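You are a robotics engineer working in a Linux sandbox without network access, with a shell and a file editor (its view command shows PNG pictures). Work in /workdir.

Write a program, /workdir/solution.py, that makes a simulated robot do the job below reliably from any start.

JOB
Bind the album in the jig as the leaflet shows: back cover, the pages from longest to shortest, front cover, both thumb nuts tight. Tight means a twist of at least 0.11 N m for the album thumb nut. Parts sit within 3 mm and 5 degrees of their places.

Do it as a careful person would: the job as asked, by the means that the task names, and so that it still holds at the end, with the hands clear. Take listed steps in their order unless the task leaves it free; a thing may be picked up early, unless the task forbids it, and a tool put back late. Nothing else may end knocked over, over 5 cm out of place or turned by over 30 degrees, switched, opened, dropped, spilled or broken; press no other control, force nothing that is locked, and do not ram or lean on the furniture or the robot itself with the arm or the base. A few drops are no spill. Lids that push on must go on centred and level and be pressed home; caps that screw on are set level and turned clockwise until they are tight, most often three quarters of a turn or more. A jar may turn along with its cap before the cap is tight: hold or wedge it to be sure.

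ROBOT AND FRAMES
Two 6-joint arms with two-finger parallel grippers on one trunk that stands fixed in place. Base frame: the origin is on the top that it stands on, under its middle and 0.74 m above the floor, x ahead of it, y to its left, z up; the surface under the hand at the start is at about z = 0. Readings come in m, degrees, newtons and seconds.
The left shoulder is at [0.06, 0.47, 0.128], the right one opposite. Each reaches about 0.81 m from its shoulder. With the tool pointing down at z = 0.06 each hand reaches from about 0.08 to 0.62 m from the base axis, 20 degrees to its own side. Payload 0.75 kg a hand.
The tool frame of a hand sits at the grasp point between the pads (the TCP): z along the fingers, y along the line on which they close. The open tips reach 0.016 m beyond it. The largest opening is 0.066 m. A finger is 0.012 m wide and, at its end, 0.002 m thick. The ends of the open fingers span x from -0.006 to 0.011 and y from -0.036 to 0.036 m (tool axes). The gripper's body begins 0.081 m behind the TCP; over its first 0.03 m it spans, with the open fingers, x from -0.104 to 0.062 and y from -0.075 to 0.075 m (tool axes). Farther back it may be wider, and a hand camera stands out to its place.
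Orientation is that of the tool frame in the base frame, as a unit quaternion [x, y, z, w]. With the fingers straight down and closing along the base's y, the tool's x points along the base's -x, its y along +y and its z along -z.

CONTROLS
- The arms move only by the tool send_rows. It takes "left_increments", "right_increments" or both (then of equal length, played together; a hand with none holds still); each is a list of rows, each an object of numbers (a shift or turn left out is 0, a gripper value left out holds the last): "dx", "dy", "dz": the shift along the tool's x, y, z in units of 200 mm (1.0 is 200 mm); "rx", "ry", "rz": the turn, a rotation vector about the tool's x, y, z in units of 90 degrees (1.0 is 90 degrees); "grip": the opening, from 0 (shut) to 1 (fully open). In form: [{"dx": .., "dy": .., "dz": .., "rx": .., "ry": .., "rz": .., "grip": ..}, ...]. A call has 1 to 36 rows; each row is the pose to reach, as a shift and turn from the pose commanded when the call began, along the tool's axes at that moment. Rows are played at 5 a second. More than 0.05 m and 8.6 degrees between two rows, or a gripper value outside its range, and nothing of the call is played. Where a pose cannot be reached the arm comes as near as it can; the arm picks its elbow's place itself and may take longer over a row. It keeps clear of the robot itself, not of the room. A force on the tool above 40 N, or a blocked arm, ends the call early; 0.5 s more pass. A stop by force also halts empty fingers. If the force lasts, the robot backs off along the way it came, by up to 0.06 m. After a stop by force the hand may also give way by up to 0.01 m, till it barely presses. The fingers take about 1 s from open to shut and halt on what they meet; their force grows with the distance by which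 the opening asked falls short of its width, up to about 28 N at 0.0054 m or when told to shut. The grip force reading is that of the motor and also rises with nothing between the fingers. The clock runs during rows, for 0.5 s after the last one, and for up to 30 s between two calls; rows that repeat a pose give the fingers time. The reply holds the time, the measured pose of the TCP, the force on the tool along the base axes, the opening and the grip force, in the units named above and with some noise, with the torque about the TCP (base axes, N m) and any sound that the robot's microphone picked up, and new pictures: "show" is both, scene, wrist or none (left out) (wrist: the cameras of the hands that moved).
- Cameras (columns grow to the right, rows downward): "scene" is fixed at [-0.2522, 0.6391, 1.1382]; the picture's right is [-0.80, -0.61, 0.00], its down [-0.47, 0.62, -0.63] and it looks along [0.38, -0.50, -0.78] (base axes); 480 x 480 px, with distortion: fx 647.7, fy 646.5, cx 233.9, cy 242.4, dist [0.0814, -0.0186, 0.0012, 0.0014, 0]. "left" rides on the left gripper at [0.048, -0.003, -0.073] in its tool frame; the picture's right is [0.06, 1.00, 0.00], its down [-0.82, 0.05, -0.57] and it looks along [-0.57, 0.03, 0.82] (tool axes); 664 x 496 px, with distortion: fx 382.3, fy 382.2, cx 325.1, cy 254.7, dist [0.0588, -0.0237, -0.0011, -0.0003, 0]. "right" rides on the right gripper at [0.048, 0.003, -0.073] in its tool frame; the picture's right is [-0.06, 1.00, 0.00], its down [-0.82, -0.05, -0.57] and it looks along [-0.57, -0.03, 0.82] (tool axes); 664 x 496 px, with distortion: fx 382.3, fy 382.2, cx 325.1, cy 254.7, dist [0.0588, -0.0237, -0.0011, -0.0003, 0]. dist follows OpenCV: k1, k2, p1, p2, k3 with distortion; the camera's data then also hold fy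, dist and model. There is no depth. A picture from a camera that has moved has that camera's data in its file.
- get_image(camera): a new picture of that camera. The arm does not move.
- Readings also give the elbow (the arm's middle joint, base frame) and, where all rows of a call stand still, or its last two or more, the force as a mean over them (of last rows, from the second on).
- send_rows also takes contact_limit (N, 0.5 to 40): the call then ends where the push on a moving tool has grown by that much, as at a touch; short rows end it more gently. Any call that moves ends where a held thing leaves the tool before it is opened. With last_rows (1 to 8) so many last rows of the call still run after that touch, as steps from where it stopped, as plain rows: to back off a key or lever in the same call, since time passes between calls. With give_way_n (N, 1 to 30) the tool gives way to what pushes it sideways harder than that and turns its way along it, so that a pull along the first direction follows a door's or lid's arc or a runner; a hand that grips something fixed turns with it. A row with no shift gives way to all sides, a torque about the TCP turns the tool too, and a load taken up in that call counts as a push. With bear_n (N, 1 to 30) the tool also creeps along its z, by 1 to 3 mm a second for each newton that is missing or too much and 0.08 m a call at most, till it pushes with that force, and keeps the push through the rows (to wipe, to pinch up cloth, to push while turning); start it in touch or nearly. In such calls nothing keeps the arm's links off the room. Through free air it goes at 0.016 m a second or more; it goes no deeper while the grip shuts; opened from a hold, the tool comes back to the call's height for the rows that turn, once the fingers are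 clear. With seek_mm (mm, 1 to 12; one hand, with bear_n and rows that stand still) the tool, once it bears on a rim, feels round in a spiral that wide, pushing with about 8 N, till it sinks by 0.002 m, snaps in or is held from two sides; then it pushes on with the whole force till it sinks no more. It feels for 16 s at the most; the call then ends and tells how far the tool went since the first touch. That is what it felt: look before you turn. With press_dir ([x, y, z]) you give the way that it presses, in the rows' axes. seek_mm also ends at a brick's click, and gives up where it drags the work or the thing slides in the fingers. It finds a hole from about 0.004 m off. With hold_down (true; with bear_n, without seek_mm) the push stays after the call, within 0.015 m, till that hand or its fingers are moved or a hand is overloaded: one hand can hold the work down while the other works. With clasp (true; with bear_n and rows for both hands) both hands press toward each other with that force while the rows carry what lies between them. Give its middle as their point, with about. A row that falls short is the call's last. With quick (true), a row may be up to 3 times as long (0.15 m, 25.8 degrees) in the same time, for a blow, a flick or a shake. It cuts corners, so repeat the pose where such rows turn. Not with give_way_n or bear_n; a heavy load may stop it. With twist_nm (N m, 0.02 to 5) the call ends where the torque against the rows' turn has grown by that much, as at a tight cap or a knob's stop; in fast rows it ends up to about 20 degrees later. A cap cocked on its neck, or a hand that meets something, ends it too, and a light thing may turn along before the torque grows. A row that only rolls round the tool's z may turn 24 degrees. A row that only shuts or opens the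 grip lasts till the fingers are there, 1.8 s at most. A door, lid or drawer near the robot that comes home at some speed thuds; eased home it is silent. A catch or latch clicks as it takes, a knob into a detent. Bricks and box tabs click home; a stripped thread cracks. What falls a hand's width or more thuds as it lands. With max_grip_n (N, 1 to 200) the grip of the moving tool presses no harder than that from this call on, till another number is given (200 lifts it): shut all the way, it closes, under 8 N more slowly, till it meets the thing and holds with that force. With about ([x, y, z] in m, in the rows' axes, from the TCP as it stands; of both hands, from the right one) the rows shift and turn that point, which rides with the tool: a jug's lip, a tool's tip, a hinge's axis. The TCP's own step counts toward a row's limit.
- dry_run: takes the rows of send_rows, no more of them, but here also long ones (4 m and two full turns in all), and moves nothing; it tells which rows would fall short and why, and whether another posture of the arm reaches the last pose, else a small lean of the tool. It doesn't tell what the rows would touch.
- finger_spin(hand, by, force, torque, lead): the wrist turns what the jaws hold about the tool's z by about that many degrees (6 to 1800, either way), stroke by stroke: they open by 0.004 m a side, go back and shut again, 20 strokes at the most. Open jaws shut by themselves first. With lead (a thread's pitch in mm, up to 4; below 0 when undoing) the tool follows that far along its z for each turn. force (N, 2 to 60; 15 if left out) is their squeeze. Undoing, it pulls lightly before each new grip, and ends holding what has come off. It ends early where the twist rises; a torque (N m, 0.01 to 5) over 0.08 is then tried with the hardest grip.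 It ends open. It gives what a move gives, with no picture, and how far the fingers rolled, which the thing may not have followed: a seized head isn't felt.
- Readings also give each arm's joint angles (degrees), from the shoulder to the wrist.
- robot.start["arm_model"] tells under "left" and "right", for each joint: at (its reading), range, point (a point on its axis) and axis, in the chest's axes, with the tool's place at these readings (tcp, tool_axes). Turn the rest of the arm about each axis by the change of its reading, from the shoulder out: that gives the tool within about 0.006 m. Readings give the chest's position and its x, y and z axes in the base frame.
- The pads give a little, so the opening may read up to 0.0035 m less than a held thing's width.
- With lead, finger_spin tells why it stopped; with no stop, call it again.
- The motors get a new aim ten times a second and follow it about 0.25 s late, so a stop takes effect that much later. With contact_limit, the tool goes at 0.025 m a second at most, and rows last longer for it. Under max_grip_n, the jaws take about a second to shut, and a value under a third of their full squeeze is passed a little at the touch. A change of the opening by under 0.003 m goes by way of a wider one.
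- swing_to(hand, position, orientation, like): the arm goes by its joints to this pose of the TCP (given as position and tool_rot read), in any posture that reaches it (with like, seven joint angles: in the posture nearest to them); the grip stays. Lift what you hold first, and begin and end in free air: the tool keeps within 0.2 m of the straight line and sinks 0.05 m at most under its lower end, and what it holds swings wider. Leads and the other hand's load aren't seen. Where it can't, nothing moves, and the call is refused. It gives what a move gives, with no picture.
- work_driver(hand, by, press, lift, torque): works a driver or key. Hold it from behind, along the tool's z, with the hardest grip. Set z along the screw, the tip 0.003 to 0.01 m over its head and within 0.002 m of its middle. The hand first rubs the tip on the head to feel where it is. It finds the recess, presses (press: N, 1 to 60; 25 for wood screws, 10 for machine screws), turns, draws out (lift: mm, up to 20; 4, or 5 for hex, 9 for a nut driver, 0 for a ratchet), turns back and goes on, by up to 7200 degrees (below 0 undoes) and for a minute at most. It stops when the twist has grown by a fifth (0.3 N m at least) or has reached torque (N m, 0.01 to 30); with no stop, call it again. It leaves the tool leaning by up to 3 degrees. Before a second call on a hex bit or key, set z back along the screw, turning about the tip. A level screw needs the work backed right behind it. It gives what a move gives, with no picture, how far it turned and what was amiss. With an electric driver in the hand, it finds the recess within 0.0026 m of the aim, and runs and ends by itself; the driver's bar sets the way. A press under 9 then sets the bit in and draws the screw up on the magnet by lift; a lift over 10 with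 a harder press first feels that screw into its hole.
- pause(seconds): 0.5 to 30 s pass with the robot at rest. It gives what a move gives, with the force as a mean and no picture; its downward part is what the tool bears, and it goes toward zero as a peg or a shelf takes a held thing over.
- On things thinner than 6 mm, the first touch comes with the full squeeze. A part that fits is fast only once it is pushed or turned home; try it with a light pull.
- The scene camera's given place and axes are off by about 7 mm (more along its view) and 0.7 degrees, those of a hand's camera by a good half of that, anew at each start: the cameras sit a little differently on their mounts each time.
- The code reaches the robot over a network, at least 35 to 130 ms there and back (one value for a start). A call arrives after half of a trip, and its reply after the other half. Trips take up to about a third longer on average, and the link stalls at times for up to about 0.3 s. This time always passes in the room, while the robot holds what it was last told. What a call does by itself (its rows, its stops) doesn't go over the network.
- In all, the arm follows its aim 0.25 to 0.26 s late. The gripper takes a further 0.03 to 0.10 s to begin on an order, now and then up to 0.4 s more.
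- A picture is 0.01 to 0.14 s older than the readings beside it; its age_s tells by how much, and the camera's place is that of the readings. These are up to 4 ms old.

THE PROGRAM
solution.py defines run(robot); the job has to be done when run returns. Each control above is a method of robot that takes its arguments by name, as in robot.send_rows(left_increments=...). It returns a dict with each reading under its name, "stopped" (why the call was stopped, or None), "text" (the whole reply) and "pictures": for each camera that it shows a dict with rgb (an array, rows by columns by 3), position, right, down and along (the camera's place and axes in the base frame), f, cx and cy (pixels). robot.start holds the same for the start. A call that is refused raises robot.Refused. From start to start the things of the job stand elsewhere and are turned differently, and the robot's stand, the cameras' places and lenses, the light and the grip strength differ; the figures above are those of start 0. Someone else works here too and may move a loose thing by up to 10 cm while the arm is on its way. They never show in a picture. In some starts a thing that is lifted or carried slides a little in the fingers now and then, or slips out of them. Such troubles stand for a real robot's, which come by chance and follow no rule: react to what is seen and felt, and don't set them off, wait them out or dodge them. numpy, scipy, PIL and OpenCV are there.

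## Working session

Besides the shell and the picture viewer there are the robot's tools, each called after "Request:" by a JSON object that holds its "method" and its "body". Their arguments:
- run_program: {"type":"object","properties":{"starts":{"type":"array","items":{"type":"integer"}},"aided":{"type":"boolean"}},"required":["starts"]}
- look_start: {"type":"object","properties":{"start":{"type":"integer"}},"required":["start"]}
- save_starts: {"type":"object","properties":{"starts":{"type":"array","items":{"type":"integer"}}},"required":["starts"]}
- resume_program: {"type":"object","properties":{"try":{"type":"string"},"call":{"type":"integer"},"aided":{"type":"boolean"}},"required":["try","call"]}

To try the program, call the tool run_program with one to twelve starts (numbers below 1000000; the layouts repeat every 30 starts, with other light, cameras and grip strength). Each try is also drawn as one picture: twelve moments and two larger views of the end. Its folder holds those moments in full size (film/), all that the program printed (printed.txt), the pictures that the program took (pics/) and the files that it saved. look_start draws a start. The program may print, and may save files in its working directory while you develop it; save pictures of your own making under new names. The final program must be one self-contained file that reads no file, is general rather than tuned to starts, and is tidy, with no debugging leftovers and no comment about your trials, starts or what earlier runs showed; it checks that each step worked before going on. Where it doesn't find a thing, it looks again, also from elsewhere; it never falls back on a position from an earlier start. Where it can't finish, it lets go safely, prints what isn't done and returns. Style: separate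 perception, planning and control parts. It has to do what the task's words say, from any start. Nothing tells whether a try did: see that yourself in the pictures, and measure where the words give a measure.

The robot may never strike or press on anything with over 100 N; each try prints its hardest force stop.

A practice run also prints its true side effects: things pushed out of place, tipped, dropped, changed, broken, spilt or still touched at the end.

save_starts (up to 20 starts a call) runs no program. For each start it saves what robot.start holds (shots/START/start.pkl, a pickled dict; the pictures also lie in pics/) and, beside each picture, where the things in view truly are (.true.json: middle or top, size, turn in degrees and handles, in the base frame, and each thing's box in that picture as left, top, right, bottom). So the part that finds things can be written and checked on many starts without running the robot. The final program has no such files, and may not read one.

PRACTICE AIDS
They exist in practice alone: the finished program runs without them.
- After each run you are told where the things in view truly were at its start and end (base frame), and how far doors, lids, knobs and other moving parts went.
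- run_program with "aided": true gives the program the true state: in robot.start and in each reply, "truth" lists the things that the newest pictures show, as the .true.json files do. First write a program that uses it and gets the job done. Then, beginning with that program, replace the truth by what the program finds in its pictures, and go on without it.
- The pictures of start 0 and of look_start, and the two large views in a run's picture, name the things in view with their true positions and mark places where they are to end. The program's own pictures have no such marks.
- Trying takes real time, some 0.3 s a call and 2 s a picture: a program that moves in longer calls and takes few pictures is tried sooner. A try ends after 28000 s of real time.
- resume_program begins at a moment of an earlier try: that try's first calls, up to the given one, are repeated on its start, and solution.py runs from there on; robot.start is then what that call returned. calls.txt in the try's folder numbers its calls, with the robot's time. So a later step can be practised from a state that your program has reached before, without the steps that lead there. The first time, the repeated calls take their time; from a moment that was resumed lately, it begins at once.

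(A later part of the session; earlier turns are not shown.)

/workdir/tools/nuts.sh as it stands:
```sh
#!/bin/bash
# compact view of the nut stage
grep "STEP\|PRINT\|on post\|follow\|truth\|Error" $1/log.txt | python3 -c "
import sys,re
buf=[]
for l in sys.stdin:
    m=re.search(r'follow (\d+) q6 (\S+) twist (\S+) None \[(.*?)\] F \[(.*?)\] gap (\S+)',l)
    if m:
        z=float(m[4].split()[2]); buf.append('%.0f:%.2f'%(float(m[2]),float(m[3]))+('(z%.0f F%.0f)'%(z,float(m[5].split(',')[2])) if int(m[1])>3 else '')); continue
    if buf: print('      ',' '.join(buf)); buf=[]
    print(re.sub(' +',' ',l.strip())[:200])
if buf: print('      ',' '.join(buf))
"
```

```bash
cd /workdir; tools/nuts.sh runs/027_start19
```

```text
[679.1 c483 p1] STEP first thumb nut
       -112:0.10 -67:0.06 -22:0.08 23:0.07 68:0.06 114:0.11 -156:-0.10(z98 F1)
[698.5 c494 p2] on post [307.66 -75.38 53.69 -0.02 0.15] height 6.0 in hand [ 0.41 0.07 44.51] off post [-0.11 -0.02 -3.49]
[704.1 c500 p3] on post [307.68 -75.43 53.75 0.06 0.04] height 6.1 in hand [ 0.58 0.43 21.69] off post [-0.25 -0.13 -3.45]
       153:0.10(z73 F3)
[709.4 c503 p4] truth [] [('cover', -90.0, [0.285, -0.047, 0.046], 0), ('b nut', -36.0, [0.304, -0.076, 0.06], 0)]
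       154:0.05 -155:-0.08(z73 F-0)
[715.9 c508 p5] on post [307.86 -75.17 52.9 0.07 0.26] height 5.2 in hand [-0.04 0.96 20.63] off post [-0.21 0.02 -4.32]
       154:0.13(z72 F4)
[721.3 c511 p6] truth [] [('cover', -90.0, [0.285, -0.046, 0.046], 0), ('b nut', 10.0, [0.305, -0.075, 0.059], 0)]
       154:0.13 -155:-0.09(z72 F0)
[728.2 c516 p7] on post [307.09 -75.45 51.8 0.04 0.14] height 4.1 in hand [-0.81 0.92 20.51] off post [-0.96 -0.28 -5.43]
       154:0.15(z70 F4)
[733.3 c519 p8] truth [] [('cover', -90.0, [0.285, -0.047, 0.046], 0), ('b nut', 65.0, [0.305, -0.076, 0.058], 0)]
       155:0.08 -154:-0.04(z68 F-0)
[740.7 c524 p9] on post [307.87 -75.83 51.1 0.01 0.61] height 3.4 in hand [ 0.4 0.74 17.39] off post [-0.21 -0.61 -6.14]
[748.8 c532 p10] on post [307.75 -75.51 51.07 -0.09 0.5 ] height 3.4 in hand [ 0.7 0.14 20.52] off post [-0.39 -0.32 -6.18]
       153:0.11(z71 F-0)
[753.9 c535 p11] truth [] [('cover', -90.0, [0.285, -0.047, 0.047], 0), ('b nut', 118.0, [0.305, -0.077, 0.058], 0)]
       153:0.11 -156:-0.08(z71 F0)
[760.5 c540 p12] on post [308.44 -75.54 50.52 -0.03 0.78] height 2.8 in hand [-0.15 0.2 20.57] off post [ 0.25 -0.36 -6.73]
       154:0.09(z69 F2)
[765.7 c543 p13] truth [] [('cover', -90.0, [0.285, -0.047, 0.047], 1), ('b nut', 164.0, [0.305, -0.076, 0.056], 1)]
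       154:0.15 -155:-0.08(z70 F-1)
[772.7 c548 p14] on post [308.33 -75.6 49.67 0. 0.94] height 2.0 in hand [-0.25 -0.05 20.72] off post [ 0.1 -0.42 -7.59]
       121:0.11(z69 F4)
[777.5 c551 p15] truth [] [('cover', -90.0, [0.285, -0.047, 0.046], 0), ('b nut', -110.0, [0.305, -0.076, 0.056], 0)]
       135:0.12 150:0.08 151:0.10 -154:-0.08(z69 F-0)
[786.1 c558 p16] on post [307.83 -75.75 48.7 -0.02 1.16] height 1.0 in hand [-0.92 -0.22 19.88] off post [-0.41 -0.57 -8.55]
[793.5 c565 p17] on post [307.79 -75.85 48.86 0.05 1.35] height 1.2 in hand [ 0.89 0.35 21.01] off post [-0.46 -0.68 -8.4 ]
       -142:0.12 -127:0.15 -113:0.16 -97:0.04 -82:0.11 -67:0.10 -52:0.11 -37:0.09 -22:0.12 -7:0.05 8:0.08 23:0.09 38:0.10 53:0.08 68:0.10 83:0.16 98:0.16 113:0.11 128:0.15 143:0.15 158:0.22
[813.1 c590 p18] truth [0.14 0.18] [('cover', -90.0, [0.285, -0.047, 0.046], 0), ('b nut', -90.0, [0.305, -0.076, 0.055], 0)]
       158:0.15 -156:-0.08(z71 F1)
[820.1 c595 p19] on post [308.41 -75.66 48.58 0.07 1.41] height 0.9 in hand [-0.05 1.52 22.69] off post [ 0.14 -0.49 -8.69]
       -142:0.27
[824.6 c600 p20] truth [0.09 0.15] [('cover', -90.0, [0.285, -0.046, 0.046], 1), ('b nut', -103.0, [0.305, -0.075, 0.055], 1)]
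       -127:0.36
[827.4 c604 p21] truth [0.27 0.21] [('cover', -90.0, [0.285, -0.046, 0.046], 1), ('b nut', -104.0, [0.305, -0.075, 0.055], 1)]
       -126:0.20
[888.1 c633 p28] STEP second thumb nut
[935.2 c675 p36] STEP second thumb nut
       -112:0.09 -67:0.09 -22:0.11 23:0.09 68:0.06 113:0.11 -155:-0.04(z92 F-0)
[961.5 c688 p37] on post [306.74 -13.98 53.49 0.16 0.39] height 5.8 in hand [-6.05 -5.48 38.77] off post [-0.7 -0.21 -3.71]
[968.8 c696 p38] on post [307.09 -14.25 53.54 0.04 0.26] height 5.8 in hand [ 1.12 0.22 21.92] off post [-0.3 -0.47 -3.67]
       152:0.10(z75 F0)
[974.3 c699 p39] truth [] [('cover', -90.0, [0.284, -0.047, 0.046], 0), ('b nut', -43.0, [0.304, -0.016, 0.06], 0), ('b nut', -104.0, [0.304, -0.076, 0.055], 0)]
       153:0.10 -156:-0.10(z76 F-1)
[981.3 c704 p40] on post [307.2 -15.44 52.64 0.01 0.96] height 4.9 in hand [-0.06 2.63 23.92] off post [-0.18 -1.49 -4.57]
[989.3 c712 p41] on post [307.01 -15.2 52.63 0.05 0.37] height 4.9 in hand [ 1.12 -1.47 18.92] off post [-0.35 -1.11 -4.59]
[996.7 c719 p42] on post [307.62 -15.16 52.86 0.01 0.81] height 5.2 in hand [ 0.05 0.71 22.6 ] off post [ 0.24 -0.98 -4.36]
       153:0.13(z73 F2)
[1002.0 c722 p43] truth [] [('cover', -90.0, [0.284, -0.047, 0.046], 0), ('b nut', 10.0, [0.303, -0.016, 0.059], 0), ('b nut', -104.0, [0.303, -0.076, 0.055], 0)]
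       153:0.16 -156:-0.10(z75 F0)
[1008.9 c727 p44] on post [307.45 -15.27 51.92 0.04 0.93] height 4.2 in hand [-1.81 2.26 23.53] off post [ 0.07 -1.03 -5.3 ]
[1016.0 c734 p45] on post [307.26 -14.93 51.77 -0.11 0.46] height 4.1 in hand [ 0.79 -0.84 19.95] off post [-0.13 -0.67 -5.46]
[1023.8 c741 p46] on post [307.27 -15.31 52.12 0.03 0.94] height 4.4 in hand [ 1.16 0.82 22.7 ] off post [-0.1 -1. -5.11]
       153:0.12(z73 F1)
[1029.2 c744 p47] truth [] [('cover', -90.0, [0.284, -0.047, 0.047], 1), ('b nut', 61.0, [0.303, -0.016, 0.059], 1), ('b nut', -104.0, [0.303, -0.076, 0.055], 1)]
       154:0.11 -155:-0.09(z73 F1)
[1035.8 c749 p48] on post [307.25 -15.34 51.1 -0.14 1.12] height 3.4 in hand [-0.69 1.46 21.43] off post [-0.12 -1. -6.14]
       154:0.10(z71 F2)
[1041.0 c752 p49] truth [] [('cover', -90.0, [0.284, -0.047, 0.046], 0), ('b nut', 110.0, [0.304, -0.016, 0.057], 0), ('b nut', -104.0, [0.304, -0.076, 0.055], 0)]
       154:0.14 -154:-0.07(z71 F1)
[1048.0 c757 p50] on post [307.27 -15.03 50.28 -0.25 0.83] height 2.6 in hand [ 0.1 1.07 20.24] off post [-0.1 -0.68 -6.96]
       155:0.10(z69 F2)
[1053.2 c760 p51] truth [] [('cover', -89.0, [0.284, -0.047, 0.046], 0), ('b nut', 160.0, [0.304, -0.016, 0.056], 0), ('b nut', -104.0, [0.304, -0.076, 0.055], 0)]
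       155:0.13 -154:-0.07(z67 F1)
[1059.8 c765 p52] on post [307.27 -15.08 49.5 -0.05 0.73] height 1.8 in hand [ 0.41 1.9 17.4 ] off post [-0.11 -0.72 -7.76]
[1066.9 c772 p53] on post [307.78 -15.21 49.77 -0.08 1.15] height 2.1 in hand [ 1.16 -0.04 21.23] off post [ 0.38 -0.84 -7.49]
       153:0.16(z70 F0)
[1072.3 c775 p54] truth [] [('cover', -90.0, [0.284, -0.047, 0.046], 0), ('b nut', -137.0, [0.304, -0.016, 0.056], 0), ('b nut', -104.0, [0.304, -0.076, 0.055], 0)]
       153:0.15 -156:-0.08(z70 F1)
[1079.3 c780 p55] on post [307.6 -15.3 48.74 -0.16 1.17] height 1.0 in hand [-0.14 0.25 21.58] off post [ 0.19 -0.93 -8.52]
       -142:0.11 -126:0.11 -112:0.11 -97:0.10 -81:0.14 -66:0.08 -52:0.07 -36:0.08 -21:0.08 -6:0.12 9:0.11 24:0.11 39:0.13 54:0.17 69:0.11 84:0.10 99:0.11 114:0.09 129:0.12 144:0.11 158:0.14 159:0.12 -155:-0.08(z70 F0)
[1103.4 c807 p56] on post [307.02 -15.31 47.73 0. 1.39] height 0.0 in hand [-0.61 0.17 22.18] off post [-0.39 -0.92 -9.53]
       -141:0.22
[1107.6 c812 p57] truth [0.18 0.12] [('cover', -90.0, [0.285, -0.046, 0.046], 0), ('b nut', -101.0, [0.305, -0.015, 0.055], 0), ('b nut', -104.0, [0.304, -0.075, 0.055], 0)]
       -126:0.28
[1110.7 c816 p58] truth [0.11 0.17] [('cover', -90.0, [0.285, -0.046, 0.046], 1), ('b nut', -111.0, [0.305, -0.015, 0.055], 1), ('b nut', -104.0, [0.305, -0.075, 0.055], 1)]
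       -110:0.29
[1113.7 c820 p59] truth [0.23 0.19] [('cover', -90.0, [0.285, -0.046, 0.046], 1), ('b nut', -112.0, [0.305, -0.015, 0.055], 1), ('b nut', -104.0, [0.305, -0.075, 0.055], 1)]
       -110:0.15
[1119.6 c825 p59] STEP first thumb nut
       -111:0.11 -66:0.11 -21:0.07 24:0.08 69:0.08 114:0.10 -155:-0.05(z102 F1)
[1135.3 c836 p60] on post [308.36 -73.68 47.76 0.02 0.83] height 0.1 in hand [ 0.51 1.09 53.83] off post [ 0.3 0.83 -9.43]
[1142.3 c843 p61] on post [308.09 -74.18 47.91 -0. 0.99] height 0.2 in hand [ 0.58 0.69 22.77] off post [ 0.09 0.33 -9.27]
       -143:0.36
[1146.7 c848 p62] truth [0.22 0.24] [('cover', -90.0, [0.285, -0.046, 0.046], 0), ('b nut', -111.0, [0.305, -0.015, 0.055], 0), ('b nut', -112.0, [0.305, -0.075, 0.055], 0)]
       -127:0.37
[1149.6 c852 p63] truth [0.25 0.22] [('cover', -90.0, [0.285, -0.046, 0.046], 0), ('b nut', -111.0, [0.305, -0.015, 0.055], 0), ('b nut', -115.0, [0.305, -0.075, 0.055], 0)]
       -127:0.23
```

```bash
cd /workdir && ls && cat build.sh && wc -l src/*.py dev/*.py && ls runs | tail -8
```

```text
__pycache__
build.sh
dev
pics
runs
shots
solution.py
src
start0
tools
view
#!/bin/bash
# build.sh [final] | [resume RUN CALL] [extra files]
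cd /workdir
if [ "$1" = final ]; then cat src/*.py > solution.py
elif [ "$1" = resume ]; then
  python3 -c "import base64,zlib;print('\n_CALL=$3\n_STATE=%r'%base64.b64encode(zlib.compress(open('runs/$2/state_%04d.pkl'%$3,'rb').read())))" > view/state.py
  shift 3; cat src/*.py view/state.py "$@" dev/debug.py > solution.py
else cat src/*.py "$@" dev/debug.py > solution.py; fi
python3 -m py_compile solution.py && wc -l solution.py
  130 src/10_geometry.py
  112 src/20_things.py
  330 src/30_perception.py
   93 src/40_calibration.py
  200 src/45_scene.py
  178 src/50_planning.py
  190 src/60_control.py
  330 src/70_job.py
   43 dev/ctl_test.py
  109 dev/debug.py
   38 dev/nut_test.py
   42 dev/nut_test2.py
   42 dev/nut_test3.py
   15 dev/nut_test4.py
   20 dev/nut_test5.py
    6 dev/patch1.py
 1878 total
020_start19
021_start19
022_start19
023_start19
024_start19
025_start19
026_start19
027_start19
```

```bash
cd /workdir && cat src/00* src/10_geometry.py src/20_things.py 2>/dev/null
```

```text
import numpy as np
import cv2
from scipy.optimize import least_squares
from scipy.spatial import ConvexHull
from scipy.spatial.transform import Rotation

MM = 0.001
DEG = np.pi / 180


# ======================================================================================
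# Geometry: poses are 4 x 4 matrices (or stacks of them), in metres and radians
# ======================================================================================

inv = np.linalg.inv


def pose(rot=np.eye(3), pos=(0, 0, 0)):
    t = np.zeros(np.broadcast_shapes(np.shape(rot)[:-2], np.shape(pos)[:-1]) + (4, 4))
    t[..., :3, :3], t[..., :3, 3], t[..., 3, 3] = rot, pos, 1
    return t


def shift(x=0.0, y=0.0, z=0.0):
    return pose(pos=(x, y, z))


def turn(axis, angle):
    i, j = {"x": (1, 2), "y": (2, 0), "z": (0, 1)}[axis]
    t = np.zeros(np.shape(angle) + (4, 4)) + np.eye(4)
    t[..., i, i] = t[..., j, j] = np.cos(angle)
    t[..., j, i], t[..., i, j] = np.sin(angle), -np.sin(angle)
    return t


def level(x, y, z, heading):
    return shift(x, y, z) @ turn("z", heading)


def step(v):
    """The pose that is shifted by v[:3] and turned by the rotation vector v[3:]."""
    v = np.array(v, float)
    return pose(Rotation.from_rotvec(v[..., 3:]).as_matrix(), v[..., :3])


def unstep(t):
    return np.concatenate([t[..., :3, 3], Rotation.from_matrix(t[..., :3, :3].copy()).as_rotvec()], -1)


def apply(t, points):
    return np.asarray(points, float) @ t[:3, :3].T + t[:3, 3]


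def unit(v):
    return v / (np.linalg.norm(v, axis=-1, keepdims=True) + 1e-12)


def heading_of(t):
    return np.arctan2(t[1, 0], t[0, 0])


def flat(t, z=0.0):
    """The level pose at this height, right under or over a pose."""
    return level(*t[:2, 3], z, heading_of(t))


def raised(t, height):
    return shift(z=height) @ t


def lean_of(t):
    return np.arccos(np.clip(abs(t[2, 2]), 0, 1))


def wrap(angle):
    return (angle + np.pi) % (2 * np.pi) - np.pi


def distance(a, b):
    return np.linalg.norm(a[:3, 3] - b[:3, 3])


def spread(xy, z, tilt, yaw):
    """Standard deviations of a pose, given in millimetres and degrees."""
    return np.array([xy * MM, xy * MM, z * MM, tilt * DEG, tilt * DEG, yaw * DEG])


def hand_pose(x, y, z, heading, pitch=0.0):
    """Fingers down, the camera facing along the heading; a pitch swings the fingers that way."""
    return level(x, y, z, heading) @ turn("y", np.pi - pitch)


class Kinematics:
    """Closed-form model of one arm, with the link lengths and joint senses of its arm_model."""

    JOINTS = [0, 1, 3, 4, 5, 6]

    def __init__(self, model, chest):
        at = np.array(model["at"])[self.JOINTS] * DEG
        points = np.array(model["point"])[self.JOINTS] + chest
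        axes = np.array(model["axis"])[self.JOINTS]
        tcp = np.array(model["tcp"]) + chest
        for k in range(6):
            back = shift(*points[k]) @ step(np.r_[0, 0, 0, -at[k] * unit(axes[k])]) @ shift(*-points[k])
            points[k + 1:], tcp = apply(back, points[k + 1:]), apply(back, tcp)
            axes[k + 1:] = axes[k + 1:] @ back[:3, :3].T
        self.sense = np.sign(axes[range(6), [2, 1, 1, 2, 1, 2]])
        self.limits = np.array(model["range"])[self.JOINTS].T * DEG
        self.shoulder = points[1]
        self.upper = np.hypot(*(points[2] - points[1])[[0, 2]])
        self.crook = np.arctan2(*(points[2] - points[1])[[0, 2]])
        self.fore = np.linalg.norm(points[4] - points[2])
        self.hand = np.linalg.norm(tcp - points[4])

    def forward(self, q):
        a = (q * self.sense).T
        return (shift(*self.shoulder) @ turn("z", a[0]) @ turn("y", a[1] + self.crook) @ shift(z=self.upper)
                @ turn("y", a[2] - self.crook) @ shift(z=self.fore)
                @ turn("z", a[3]) @ turn("y", a[4]) @ turn("z", a[5]) @ shift(z=self.hand))

    def inverse(self, t):
        """The elbow-up joint angles of a pose; beyond the arm's length, those of the stretched arm."""
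        w = t[:3, 3] - self.hand * t[:3, 2] - self.shoulder
        bend = np.arccos(np.clip((w @ w - self.upper ** 2 - self.fore ** 2) / (2 * self.upper * self.fore), -1, 1))
        swing = np.arctan2(w[1], w[0])
        lift = (np.arctan2(np.hypot(w[0], w[1]), w[2]) - self.crook
                - np.arctan2(self.fore * np.sin(bend), self.upper + self.fore * np.cos(bend)))
        r = (turn("z", swing) @ turn("y", lift + bend + self.crook)).T @ t
        wrist = [np.arctan2(r[1, 2], r[0, 2]), np.arccos(np.clip(r[2, 2], -1, 1)), np.arctan2(r[2, 1], -r[2, 0])]
        return np.r_[swing, lift, bend + self.crook, wrist] * self.sense


# ======================================================================================
# The things of the job. Each has its origin in the middle of its underside.
# ======================================================================================

SHEETS = [("back cover", "brown", 176 * MM), ("purple page", "purple", 168 * MM), ("blue page", "blue", 158 * MM),
          ("green page", "green", 148 * MM), ("yellow page", "gold", 138 * MM), ("orange page", "orange", 128 * MM),
          ("red page", "red", 118 * MM), ("front cover", "cream", 108 * MM)]
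SHEET_WIDTH, PAGE_THICKNESS, BACK_THICKNESS = 56 * MM, 3 * MM, 4.5 * MM
HOLES_FROM_END, HOLES_FROM_MIDDLE, HOLE_RADIUS = (24 * MM, 84 * MM), 19 * MM, 3.85 * MM
POST_RADIUS, THREAD_START, POST_TOP, THREAD_PITCH = 3 * MM, 23 * MM, 35 * MM, 1 * MM
NUT_RADIUS, NUT_HEIGHT, NUT_FACE, NUT_BORE = 10.6 * MM, 14 * MM, 10 * MM, 3.26 * MM
BED_TOP, RAIL_TOP, BOARD_TOP = 22.2 * MM, 16 * MM, 6 * MM


class Solid:
    """A convex body of one material, or of None where it mirrors what is around it."""

    def __init__(self, material, points):
        self.material, self.points = material, np.array(points, float)
        self.planes = np.unique(ConvexHull(self.points).equations.round(9), axis=0)

    def moved(self, t):
        return Solid(self.material, apply(t, self.points))

    def hit(self, origins, directions):
        """How far along each ray the body begins; infinite where the ray misses it."""
        slope = directions @ self.planes[:, :3].T
        height = origins @ self.planes[:, :3].T + self.planes[:, 3]
        along = -height / np.where(slope == 0, 1e-12, slope)
        enter = np.where(slope < 0, along, -np.inf).max(-1)
        leave = np.where(slope >= 0, along, np.inf).min(-1)
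        return np.where((enter < leave) & (enter > 0), enter, np.inf)


def box(xs, ys, zs):
    return [(x, y, z) for x in xs for y in ys for z in zs]


def circle(x, y, z, radius, count=32):
    angles = np.arange(count) * 2 * np.pi / count
    return np.c_[x + radius * np.cos(angles), y + radius * np.sin(angles), np.full(count, z)]


class Thing:
    """Some solids, whose pose is None while they are not found.

    Holes are (x, y, z, radius) in the top face; a negative radius stands for the outer rim of a round face.
    The seat is the height at which it lies in the finished album. Once it is the album's top, it
    carries the rest of the album under it, and the posts (x, y) are where they come through it."""

    def __init__(self, name, solids, holes=(), seat=0.0, is_round=False):
        self.name, self.solids, self.holes = name, list(solids), list(holes)
        self.seat, self.is_round = seat, is_round
        self.under, self.posts = [], np.zeros((0, 2))
        self.landmark, self.last_pose = None, None

    @property
    def pose(self):
        return self.landmark.pose if self.landmark else None

    def lose(self):
        if self.landmark:
            self.landmark, self.last_pose = None, self.pose

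    def corners(self):
        return np.vstack([solid.points for solid in self.solids + self.under])


def binding_points(sheet):
    """The middles (x, y) of a sheet's two holes or posts, the one near its flush end first."""
    return np.array([(sheet.solids[0].points[:, 0].min() + x, HOLES_FROM_MIDDLE) for x in HOLES_FROM_END])


def make_post():
    foot, thread, neck = (circle(0, 0, z, POST_RADIUS, 16) for z in (BACK_THICKNESS, THREAD_START, POST_TOP - 3 * MM))
    tip = circle(0, 0, POST_TOP, POST_RADIUS / 2, 16)
    return Thing("post", [Solid(None, np.vstack([foot, thread])), Solid("gold", np.vstack([thread, neck, tip]))])


def make_sheet(number, name, material, length):
    thickness = PAGE_THICKNESS if number else BACK_THICKNESS
    plate = box((-length / 2, length / 2), (-SHEET_WIDTH / 2, SHEET_WIDTH / 2), (0, thickness))
    sheet = Thing(name, [Solid(material, plate)], seat=BED_TOP + BACK_THICKNESS + number * PAGE_THICKNESS - thickness)
    if number:
        sheet.holes = [(x, y, thickness, HOLE_RADIUS) for x, y in binding_points(sheet)]
    else:
        sheet.posts = binding_points(sheet)
        sheet.solids += [solid.moved(shift(x, y)) for x, y in sheet.posts for solid in make_post().solids]
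    return sheet


def make_nut(name):
    rings = ((0, NUT_FACE - 0.5 * MM), (2 * MM, NUT_RADIUS), (NUT_HEIGHT - 1 * MM, NUT_RADIUS), (NUT_HEIGHT, NUT_FACE))
    body = Solid("gold", np.vstack([circle(0, 0, z, radius) for z, radius in rings]))
    seat = BED_TOP + BACK_THICKNESS + (len(SHEETS) - 1) * PAGE_THICKNESS
    return Thing(name, [body], [(0, 0, NUT_HEIGHT, NUT_BORE), (0, 0, NUT_HEIGHT, -NUT_FACE)], seat, is_round=True)


def make_jig():
    def wood(*boxes):
        return Solid("wood", np.vstack([box(*spans) for spans in boxes]) * MM)

    solids = [wood([(-88, 88), (-19, 19), (10.2, BED_TOP / MM)])]
    for e in (-1, 1):
        solids.append(wood([(89.1 * e, 97.2 * e), (-36.1, 36.1), (10.2, 25.9)],
                           [(90.2 * e, 97.2 * e), (-36.1, 36.1), [27]]))
        for s in (-1, 1):
            solids.append(wood([(76.4 * e, 89.1 * e), (28.9 * s, 36.1 * s), (10.2, 25.9)],
                               [(76.4 * e, 89.1 * e), (30 * s, 36.1 * s), [27]]))
    return Thing("jig", solids)
```

```bash
cd /workdir && cat src/30_perception.py src/40_calibration.py
```

```text
# ======================================================================================
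# Perception: materials by colour, things by their shape, poses by their outlines
# ======================================================================================

# The two ends of each material's range of tints (warmth, purpleness), after white balance.
TINTS = {"grey": ((-0.05, 0.0), (0.03, 0.0)), "cream": ((0.13, -0.04), (0.19, -0.04)),
         "brown": ((0.40, 0.025), (0.55, 0.025)), "wood": ((0.38, -0.05), (0.55, -0.075)),
         "purple": ((-0.08, 0.30), (-0.12, 0.44)), "blue": ((-0.45, 0.04), (-0.68, 0.0)),
         "green": ((-0.08, -0.35), (-0.18, -0.48)), "gold": ((0.60, -0.17), (1.25, -0.54)),
         "orange": ((0.92, -0.06), (1.30, -0.22)), "red": ((0.68, 0.36), (0.97, 0.56))}
UNSEEN = -1
NUMBERS = {None: UNSEEN, **{name: k for k, name in enumerate(TINTS)}}

# A finger's outline in the tool frame, y counted from its pad: back edge, tip, front edge.
FINGER = np.array([(14.45, 13.6, -10.35), (8.4, 0.8, 19.4), (8.1, 0, 17.05), (-0.9, -0.1, 16.8),
                   (-17.9, 4.6, -30.35)]) * MM


def tint_of(rgb):
    r, g, b = np.moveaxis(np.log(rgb + 4.0), -1, 0)
    return np.stack([(r - b) / np.sqrt(2), (r + b - 2 * g) / np.sqrt(6)], -1)


def tint_table():
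    """The nearest material for every tint, in steps of 0.01 from -2."""
    grid = np.stack(np.meshgrid(*[np.arange(400) * 0.01 - 2] * 2, indexing="ij"), -1) * (1, 2)
    gaps = []
    for a, b in np.array(list(TINTS.values())) * (1, 2):
        along = np.clip((grid - a) @ (b - a) / ((b - a) @ (b - a)), 0, 1)
        gaps.append(np.linalg.norm(grid - a - along[..., None] * (b - a), axis=-1))
    return np.argmin(gaps, 0).astype(np.int16)


TINT_TABLE = tint_table()


def finger_outline(gap, side):
    return (FINGER + (0, gap / 2, 0)) * (1, side, 1)


class View:
    """One picture of a hand's camera, without its distortion."""

    def __init__(self, picture):
        self.lens = np.array([[picture["f"], 0, picture["cx"]], [0, picture["fy"], picture["cy"]], [0, 0, 1]])
        self.rgb = cv2.undistort(picture["rgb"], self.lens, np.array(picture["dist"])).astype(np.float32)
        frame = np.pad(np.full(np.array(self.rgb.shape[:2]) - 8, 255, np.uint8), 4)
        self.border = cv2.undistort(frame, self.lens, np.array(picture["dist"])) < 255
        self.labels = None

    def white(self):
        """The tint and the brightness of the bare table."""
        tint, light = tint_of(self.rgb), self.rgb.mean(-1)
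        plain = (np.linalg.norm(tint, axis=-1) < 0.25) & (light > 50)
        plain &= light > np.median(light[plain])
        return np.r_[np.median(tint[plain], 0), np.median(light[plain])]

    def sort_materials(self, white, tool, gap):
        """Gives each pixel its material, but for the fingers; tool is their pose in the camera's frame."""
        smooth = cv2.GaussianBlur(self.rgb, (0, 0), 0.7)
        cell = np.clip((tint_of(smooth) - white[:2] + 2.005) * 100, 0, 399).astype(int)
        labels = TINT_TABLE[cell[..., 0], cell[..., 1]]
        grey, cream = NUMBERS["grey"], NUMBERS["cream"]
        light = smooth.mean(-1) / white[2]
        labels[(labels == cream) & (light < 0.35) | (smooth.max(-1) < 0.16 * white[2])] = grey
        labels[(labels == grey) & (light > 1.4)] = cream
        hidden = self.border.astype(np.uint8)
        for side in (-1, 1):
            p = self.project(apply(tool, finger_outline(gap, side)))
            far = [p[3] + 900 * unit(p[4] - p[3]), p[1] + 900 * unit(p[0] - p[1])]
            edge = np.vstack([p[1:4], far]).round().astype(np.int32)
            cv2.fillPoly(hidden, [edge], 1)
            cv2.polylines(hidden, [edge], True, 1, 7)
        self.labels = np.where(hidden, UNSEEN, labels).astype(np.int16)

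    def project(self, points):
        pixels = points @ self.lens.T
        return pixels[..., :2] / np.maximum(pixels[..., 2:], 1e-4)

    def rays(self, pixels):
        return np.concatenate([pixels, np.ones_like(pixels[..., :1])], -1) @ inv(self.lens).T

    def colours_at(self, pixels):
        return cv2.remap(self.rgb, pixels.astype(np.float32), None, cv2.INTER_LINEAR)

    def labels_at(self, pixels):
        column, row = np.moveaxis(np.clip(pixels.round(), 0, np.array(self.labels.shape[::-1]) - 1).astype(int), -1, 0)
        return self.labels[row, column]


def cast(placed, origins, directions):
    """Depth, material and number of the first thing that each ray meets; placed lists (thing, pose)."""
    depth = np.full(np.broadcast_shapes(np.shape(origins), np.shape(directions))[:-1], np.inf)
    material, owner = np.zeros(depth.shape, int), np.full(depth.shape, -1)
    for number, (thing, at) in enumerate(placed):
        start, way = apply(inv(at), origins), directions @ at[:3, :3]
        for solid in thing.solids + thing.under:
            along = solid.hit(start, way)
            first = along < depth
            depth[first], material[first], owner[first] = along[first], NUMBERS[solid.material], number
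    return depth, material, owner


def silhouette(view, solid, at):
    """Points along the edge of a solid as the camera sees it, and the way that the edge runs there."""
    p = apply(at, solid.points)
    near = 10 * MM
    front, behind = p[p[:, 2] > near], p[p[:, 2] <= near]
    if len(front) < 3:
        return np.zeros((0, 3)), np.zeros((0, 3))
    a, b = front[:, None], behind[None]
    p = np.vstack([front, (a + (b - a) * (near - a[..., 2:]) / (b[..., 2:] - a[..., 2:])).reshape(-1, 3)])
    hull = p[cv2.convexHull(view.project(p).astype(np.float32), returnPoints=False)[:, 0]]
    points, ways = [], []
    for a, b in zip(hull, np.roll(hull, -1, 0)):
        count = max(1, int(np.linalg.norm(b - a) / max(1.5 * MM, (a[2] + b[2]) / 150)))
        points += [a + (b - a) * (k + 0.5) / count for k in range(count)]
        ways += [unit(b - a)] * count
    return np.array(points), np.array(ways)


def edge_normals(view, points, ways):
    pixels = view.project(points)
    along = unit(view.project(points + 0.1 * MM * ways) - pixels)
    return pixels, np.c_[along[:, 1], -along[:, 0]]


def outline(view, thing, at, others):
    """Where the thing should stand out from another material: points, pixels, normals, material and slack.

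    A narrow side face may be as light as the top or as dark as the shade below it. There the edge is
    expected half way up the side, with more slack. A nut's knurled side has more slack too."""
    parts = [silhouette(view, solid, at) + (solid,) for solid in thing.solids if solid.material]
    points = np.vstack([p for p, _, _ in parts])
    material, top = np.vstack([np.tile((NUMBERS[solid.material], solid.points[:, 2].max()), (len(p), 1))
                               for p, _, solid in parts]).T
    pixels, normals = edge_normals(view, points, np.vstack([w for _, w, _ in parts]))
    sides = pixels + np.array([-0.3, -2.5, 0.3, 2.5])[:, None, None] * normals
    depth, seen, owner = cast([(thing, at)] + others, np.zeros(3), view.rays(sides))
    keep = ((owner[:2] == 0) & (seen[:2] == material) & (seen[2:] != material) & (seen[2:] != UNSEEN)).all(0)
    keep &= (abs(depth[0] - points[:, 2]) < 4 * MM) & (view.labels_at(sides) != UNSEEN).all(0)
    points = apply(inv(at), points)
    side = ((pixels - view.project(apply(at, np.c_[points[:, :2], top]))) * normals).sum(1)
    side[(side < 0) | (side > 6) | thing.is_round] = 0
    points[:, 2] += np.where(side > 0, top - points[:, 2], 0) / 2
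    pixels = view.project(apply(at, points))
    slack = np.hypot(1, side + thing.is_round * 0.6 * MM * view.lens[0, 0] / at[2, 3])
    return points[keep], pixels[keep], normals[keep], material[keep], slack[keep]


def profiles(pixels, normals, reach):
    """Three lines of pixels across each edge, in half-pixel steps."""
    across = np.arange(-reach, reach + 0.1, 0.5)
    lines = pixels[:, None] + normals[:, None] * across[:, None]
    return across, [lines + k * normals[:, None, ::-1] * (1, -1) for k in (-1, 0, 1)]


def slopes_of(view, lines):
    colours = sum(view.colours_at(line) for line in lines) / len(lines)
    return np.gradient(colours, axis=1)


def peak_near(across, strength, middle, half_width):
    window = np.clip(middle[:, None] + np.arange(-half_width, half_width + 1), 0, len(across) - 1)
    weight = np.take_along_axis(np.maximum(strength, 0), window, 1) ** 3 + 1e-9
    return (weight * across[window]).sum(1) / weight.sum(1)


def find_edges(view, pixels, normals, material, reach):
    """How far out along each normal the material ends, and whether it clearly does."""
    across, lines = profiles(pixels, normals, reach + 3)
    labels = np.array([view.labels_at(line) for line in lines])
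    own = (labels == material[:, None]).mean(0)
    foreign = ((labels != material[:, None]) & (labels != UNSEEN)).mean(0)
    inside, outside = [np.cumsum(np.c_[np.zeros(len(pixels)), share], 1) for share in (own, foreign)]
    k = np.arange(6, len(across) - 6)
    clear = (inside[:, k - 1] - inside[:, k - 6] + outside[:, k + 7] - outside[:, k + 2]) / 5 - 1
    best = np.argmax(clear - 0.1 * abs(across[k]) / reach, 1)
    strength = np.linalg.norm(slopes_of(view, lines), axis=-1)
    window = k[best][:, None] + np.arange(-4, 5)
    steepest = k[best] - 4 + np.take_along_axis(strength, window, 1).argmax(1)
    return peak_near(across, strength, steepest, 3), clear.max(1) > 0.5


def find_rims(view, thing, at, others, reach):
    """The rims of a thing's top face: points, pixels found, normals and slack. Brass may be light or dark."""
    counts = [16 if hole[3] > 0 else 48 for hole in thing.holes]
    local = np.vstack([circle(*hole, count) for hole, count in zip(thing.holes, counts)])
    ways = np.vstack([np.roll(circle(0, 0, 0, 1, count), -count // 4, 0) for count in counts]) @ at[:3, :3].T
    points = apply(at, local)
    pixels, normals = edge_normals(view, points, ways)
    across, lines = profiles(pixels, normals, reach + 1.5)
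    darkening = -slopes_of(view, lines).sum(-1)
    if thing.is_round:
        darkening = abs(darkening)
    steepest = 3 + darkening[:, 3:-3].argmax(1)
    keep = (darkening.max(1) > 8) & (view.labels_at(lines[1]) != UNSEEN).all(1)
    keep &= cast(others, np.zeros(3), view.rays(pixels))[0] > points[:, 2] - 1 * MM
    found = pixels + normals * peak_near(across, darkening, steepest, 3)[:, None]
    return local[keep], found[keep], normals[keep], np.full(keep.sum(), 0.6 if thing.is_round else 1.3)


def pose_slopes(view, at, points, normals):
    """How each point moves along its normal when the thing takes a small step in its own frame."""
    seen = apply(at, points)
    pixels = view.project(seen)
    pull = (np.c_[normals, -(normals * pixels).sum(1)] @ view.lens / seen[:, 2:]) @ at[:3, :3]
    return pixels, np.c_[pull, np.cross(points, pull)]


class Fit:
    """A thing's pose in the camera's frame, drawn from an expected pose onto its outline in the picture."""

    EDGE_ERROR, INDEPENDENT_EDGES = 0.35, 20

    def __init__(self, view, thing, expected, doubt, others=(), reaches=(12, 6, 3, 2)):
        self.at, self.share, self.count, self.in_view = expected, 0.0, 0, 0
        for reach in reaches:
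            points, pixels, normals, material, slack = outline(view, thing, self.at, list(others))
            self.in_view = self.in_view or len(points)
            if len(points) < 12:
                self.share, self.count = 0.0, 0
                return
            offsets, clear = find_edges(view, pixels, normals, material, reach + 1)
            edges = [a[clear] for a in (points, pixels + normals * offsets[:, None], normals, slack)]
            if reach <= 3 and thing.holes:
                rims = find_rims(view, thing, self.at, list(others), reach)
                edges = [np.concatenate(pair) for pair in zip(edges, rims)]
            errors = self.draw(view, expected, doubt, *edges, max(0.6, reach / 4))
            judged = errors if thing.is_round else errors[:clear.sum()]
            self.count = int((abs(judged) < 1.5).sum())
            self.share = self.count / (len(judged) + (~clear).sum())

    def draw(self, view, expected, doubt, points, found, normals, slack, scale):
        weight = 1 / ((self.EDGE_ERROR * slack) ** 2 * max(1, len(points) / self.INDEPENDENT_EDGES))
        for loosen in (4, 3, 2, 1.5, 1, 1):
            pixels, slopes = pose_slopes(view, self.at, points, normals)
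            errors = ((found - pixels) * normals).sum(1)
            weighted = slopes.T * weight / (1 + (errors / (scale * loosen * slack)) ** 2) ** 2
            self.information, self.pull = weighted @ slopes, weighted @ errors
            self.linearised = self.at
            back = unstep(inv(self.at) @ expected) / doubt ** 2
            self.at = self.at @ step(np.linalg.solve(self.information + np.diag(doubt ** -2), self.pull + back))
        self.doubt = np.sqrt(np.diag(inv(self.information + np.diag(doubt ** -2))))
        return errors / slack


def fit_fingers(shots, mount):
    """The camera's place on the hand, from the fingers' dark outlines in (view, gap) pairs."""
    stretches = ((1, 0, 0.05, 0.7), (3, 2, 0.15, 0.85), (4, 3, 0.3, 0.97))
    tool = inv(mount)
    for reach in (30, 20, 8, 4, 3):
        edges = []
        for view, gap in shots:
            for side in (-1, 1):
                p = finger_outline(gap, side)
                points = np.array([p[a] + (p[b] - p[a]) * f for a, b, *span in stretches
                                   for f in np.linspace(*span, 14)])
                ways = np.repeat([unit(p[b] - p[a]) * side for a, b, *_ in stretches], 14, 0)
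                pixels, normals = edge_normals(view, apply(tool, points), ways @ tool[:3, :3].T)
                across, lines = profiles(pixels, normals, reach + 2)
                light = sum(view.colours_at(line) for line in lines).max(-1) / len(lines)
                rise = np.where(light[:, :-4] < 85, light[:, 4:] - light[:, :-4], 0)
                found = pixels + normals * peak_near(across[2:-2], rise, rise.argmax(1), 2)[:, None]
                keep = (rise.max(1) > 25) & ((found > 15) & (found < np.array(view.rgb.shape[1::-1]) - 15)).all(1)
                edges.append((view, points[keep], found[keep], normals[keep]))

        def errors(offset):
            return np.concatenate([((view.project(apply(shift(*offset) @ inv(mount), points)) - found) * normals).sum(1)
                                   for view, points, found, normals in edges] + [offset / (4 * MM)])

        offset = least_squares(errors, (tool - inv(mount))[:3, 3], loss="cauchy", f_scale=max(0.5, reach / 6),
                               x_scale=MM).x
        tool = shift(*offset) @ inv(mount)
    return inv(tool)


WORK_AREA, MAP_CELL = np.array([(-0.02, -0.66), (0.54, 0.66)]), 2.5 * MM


def map_points(height):
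    x, y = np.meshgrid(*[np.arange(low, high, MAP_CELL) for low, high in WORK_AREA.T], indexing="ij")
    return np.stack([x, y, np.full(x.shape, height)], -1)


def search(view, camera, thing, floor, count=2):
    """The level poses at which the thing's shape, seen from above, best matches the picture's materials."""
    radius = np.linalg.norm(thing.corners()[:, :2], axis=1).max() + 8 * MM
    cells = int(radius / MAP_CELL)
    span = np.arange(-cells, cells + 1) * MAP_CELL
    above = np.stack(list(np.meshgrid(span, span, indexing="ij")) + [np.ones((len(span),) * 2)], -1)
    depth, shape, _ = cast([(thing, np.eye(4))], above, np.array([0, 0, -1.0]))
    seen = apply(inv(camera), map_points(floor + 1 - np.median(depth[shape > 0])))
    labels = np.where(seen[..., 2] > 20 * MM, view.labels_at(view.project(seen)), UNSEEN)
    materials = np.unique(shape[shape > 0])
    rows, columns = np.nonzero(cv2.blur(np.isin(labels, materials).astype(np.float32), (4, 4)) > 0.7)
    if len(rows) == 0:
        return []
    top, left = max(0, rows.min() - cells), max(0, columns.min() - cells)
    labels = labels[top:rows.max() + cells + 1, left:columns.max() + cells + 1]
    border = (cv2.dilate((shape > 0).astype(np.uint8), np.ones((5, 5))) > 0) & (shape == 0)
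    layers = [(labels == m, 1.5 * (shape == m) - 1.5 * border) for m in materials]
    layers.append((labels != UNSEEN, -0.5 * (shape > 0)))
    headings = [0] if thing.is_round else np.arange(0, 360 if thing.under else 180, 6)
    scores = []
    for heading in headings:
        spin = cv2.getRotationMatrix2D((cells, cells), heading, 1)
        scores.append(sum(cv2.filter2D(image.astype(np.float32), -1,
                                       cv2.warpAffine(kernel.astype(np.float32), spin, kernel.shape),
                                       borderType=cv2.BORDER_CONSTANT) for image, kernel in layers))
    scores, found = np.array(scores) / (shape > 0).sum(), []
    for _ in range(count):
        k, row, column = np.unravel_index(scores.argmax(), scores.shape)
        if scores[k, row, column] > 0.3:
            x, y = WORK_AREA[0] + MAP_CELL * np.array([top + row, left + column])
            found.append((scores[k, row, column], level(x, y, floor, headings[k] * DEG)))
        scores[:, max(0, row - 8):row + 9, max(0, column - 8):column + 9] = 0
    return found


def marks_shown(view, sheet, at):
    """How plainly a sheet's holes or posts appear where this pose puts them, from 0 to 1."""
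    if sheet.holes:
        points = [circle(x, y, z / 2, radius / 3, 8) for x, y, z, radius in sheet.holes]
        labels = view.labels_at(view.project(apply(at, np.vstack(points))))
        return np.mean((labels != UNSEEN) & (labels != NUMBERS[sheet.solids[0].material]))
    points = [np.linspace((x, y, THREAD_START), (x, y, POST_TOP - 2 * MM), 8) for x, y in sheet.posts]
    return np.mean(view.labels_at(view.project(apply(at, np.vstack(points)))) == NUMBERS["gold"])


# ======================================================================================
# Perception: the arms' errors and the things' places, fitted together to all that was seen
# ======================================================================================

class ArmModel:
    """Where an arm's fingers and camera truly are for given joint readings."""

    # Joint offsets, sag of shoulder and elbow, shift of the base, step from the flange to the fingers.
    DOUBT = np.r_[np.array([3, 3, 3, 5, 5, 5, 0.5, 0.5]) * DEG, [2 * MM] * 3, spread(1.5, 1.5, 0.5, 0.5)]

    def __init__(self, kinematics, mount):
        self.kinematics, self.mount = kinematics, mount
        self.errors = np.zeros(len(self.DOUBT))

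    def offsets(self, q, errors):
        angles = q * self.kinematics.sense
        upper, fore = np.sin(angles[..., 1]), np.sin(angles[..., 1] + angles[..., 2])
        sag = np.zeros(q.shape)
        sag[..., 1], sag[..., 2] = errors[6] * (upper + fore), errors[7] * fore
        return errors[:6] + sag

    def tool(self, q, change=0.0):
        errors = self.errors + change
        return shift(*errors[8:11]) @ self.kinematics.forward(q + self.offsets(q, errors)) @ step(errors[11:])

    def camera(self, q, change=0.0):
        return self.tool(q, change) @ self.mount

    def readings_for(self, tool):
        true = self.kinematics.inverse(shift(*-self.errors[8:11]) @ tool @ inv(step(self.errors[11:])))
        return true - self.offsets(true - self.errors[:6], self.errors)


class Landmark:
    """The pose of a thing while it rests. If it lies flat, floor is at what height, within a doubt."""

    def __init__(self, at, floor=None, doubt=0.1 * MM):
        self.pose, self.floor, self.doubt = at, floor, doubt


class Sighting:
    """What one fit tells about a landmark's pose in a camera's frame."""

    def __init__(self, model, q, landmark, fit):
        self.model, self.q, self.landmark, self.at = model, q, landmark, fit.linearised
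        blur = 0.2 + 1.2 * np.linalg.norm(self.at[:3, 3])
        soften = inv(np.eye(6) + fit.information * spread(blur, blur, 0.15, 0.15) ** 2)
        values, vectors = np.linalg.eigh(soften @ fit.information)
        root = np.sqrt(np.maximum(values, 1e-6))
        self.root, self.bias = root[:, None] * vectors.T, vectors.T @ soften @ fit.pull / root
        self.misfit = 0.0


def calibrate(sightings, rounds=3):
    """Refines the arms' errors and the landmarks' poses by robust Gauss-Newton steps."""
    models = list({id(s.model): s.model for s in sightings}.values())
    landmarks = list({id(s.landmark): s.landmark for s in sightings}.values())
    size = len(ArmModel.DOUBT)
    first = size * len(models)
    for _ in range(rounds):
        normal = np.diag(np.r_[np.zeros(first), np.tile(spread(50, 50, 10, 10) ** -2, len(landmarks))])
        pull = np.zeros(len(normal))
        for m, model in enumerate(models):
            own = np.arange(m * size, (m + 1) * size)
            normal[own, own] += ArmModel.DOUBT ** -2
            pull[own] -= model.errors / ArmModel.DOUBT ** 2
            group = [s for s in sightings if s.model is model]
            q, seen, poses = [np.array(a) for a in zip(*[(s.q, s.at, s.landmark.pose) for s in group])]
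            gaps = np.stack([unstep(inv(model.camera(q, change[:size]) @ seen) @ poses @ step(change[size:]))
                             for change in 1e-7 * np.eye(size + 7, size + 6, -1)], -1)
            for s, gap in zip(group, gaps):
                error = s.root @ gap[:, 0] - s.bias
                s.misfit = np.linalg.norm(error)
                slopes = s.root @ (gap[:, 1:] - gap[:, :1]) / 1e-7
                columns = np.r_[own, first + 6 * landmarks.index(s.landmark) + np.arange(6)]
                weight = 1 / np.hypot(1, s.misfit / 3)
                normal[np.ix_(columns, columns)] += weight * slopes.T @ slopes
                pull[columns] -= weight * slopes.T @ error
        for k, landmark in enumerate(landmarks):
            if landmark.floor is not None:
                columns = first + 6 * k + np.arange(6)
                up, height = landmark.pose[2, :3], landmark.pose[2, 3]
                slopes = np.array([[*up, 0, 0, 0], [0, 0, 0, up[2], 0, -up[0]], [0, 0, 0, 0, up[2], -up[1]]])
                weighted = slopes.T / np.array([landmark.doubt, 0.05 * DEG, 0.05 * DEG]) ** 2
                normal[np.ix_(columns, columns)] += weighted @ slopes
                pull[columns] -= weighted @ (height - landmark.floor, up[1], -up[0])
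        change = np.linalg.solve(normal, pull)
        for m, model in enumerate(models):
            model.errors = model.errors + change[m * size:(m + 1) * size]
        for k, landmark in enumerate(landmarks):
            landmark.pose = landmark.pose @ step(change[first + 6 * k:first + 6 * k + 6])
```

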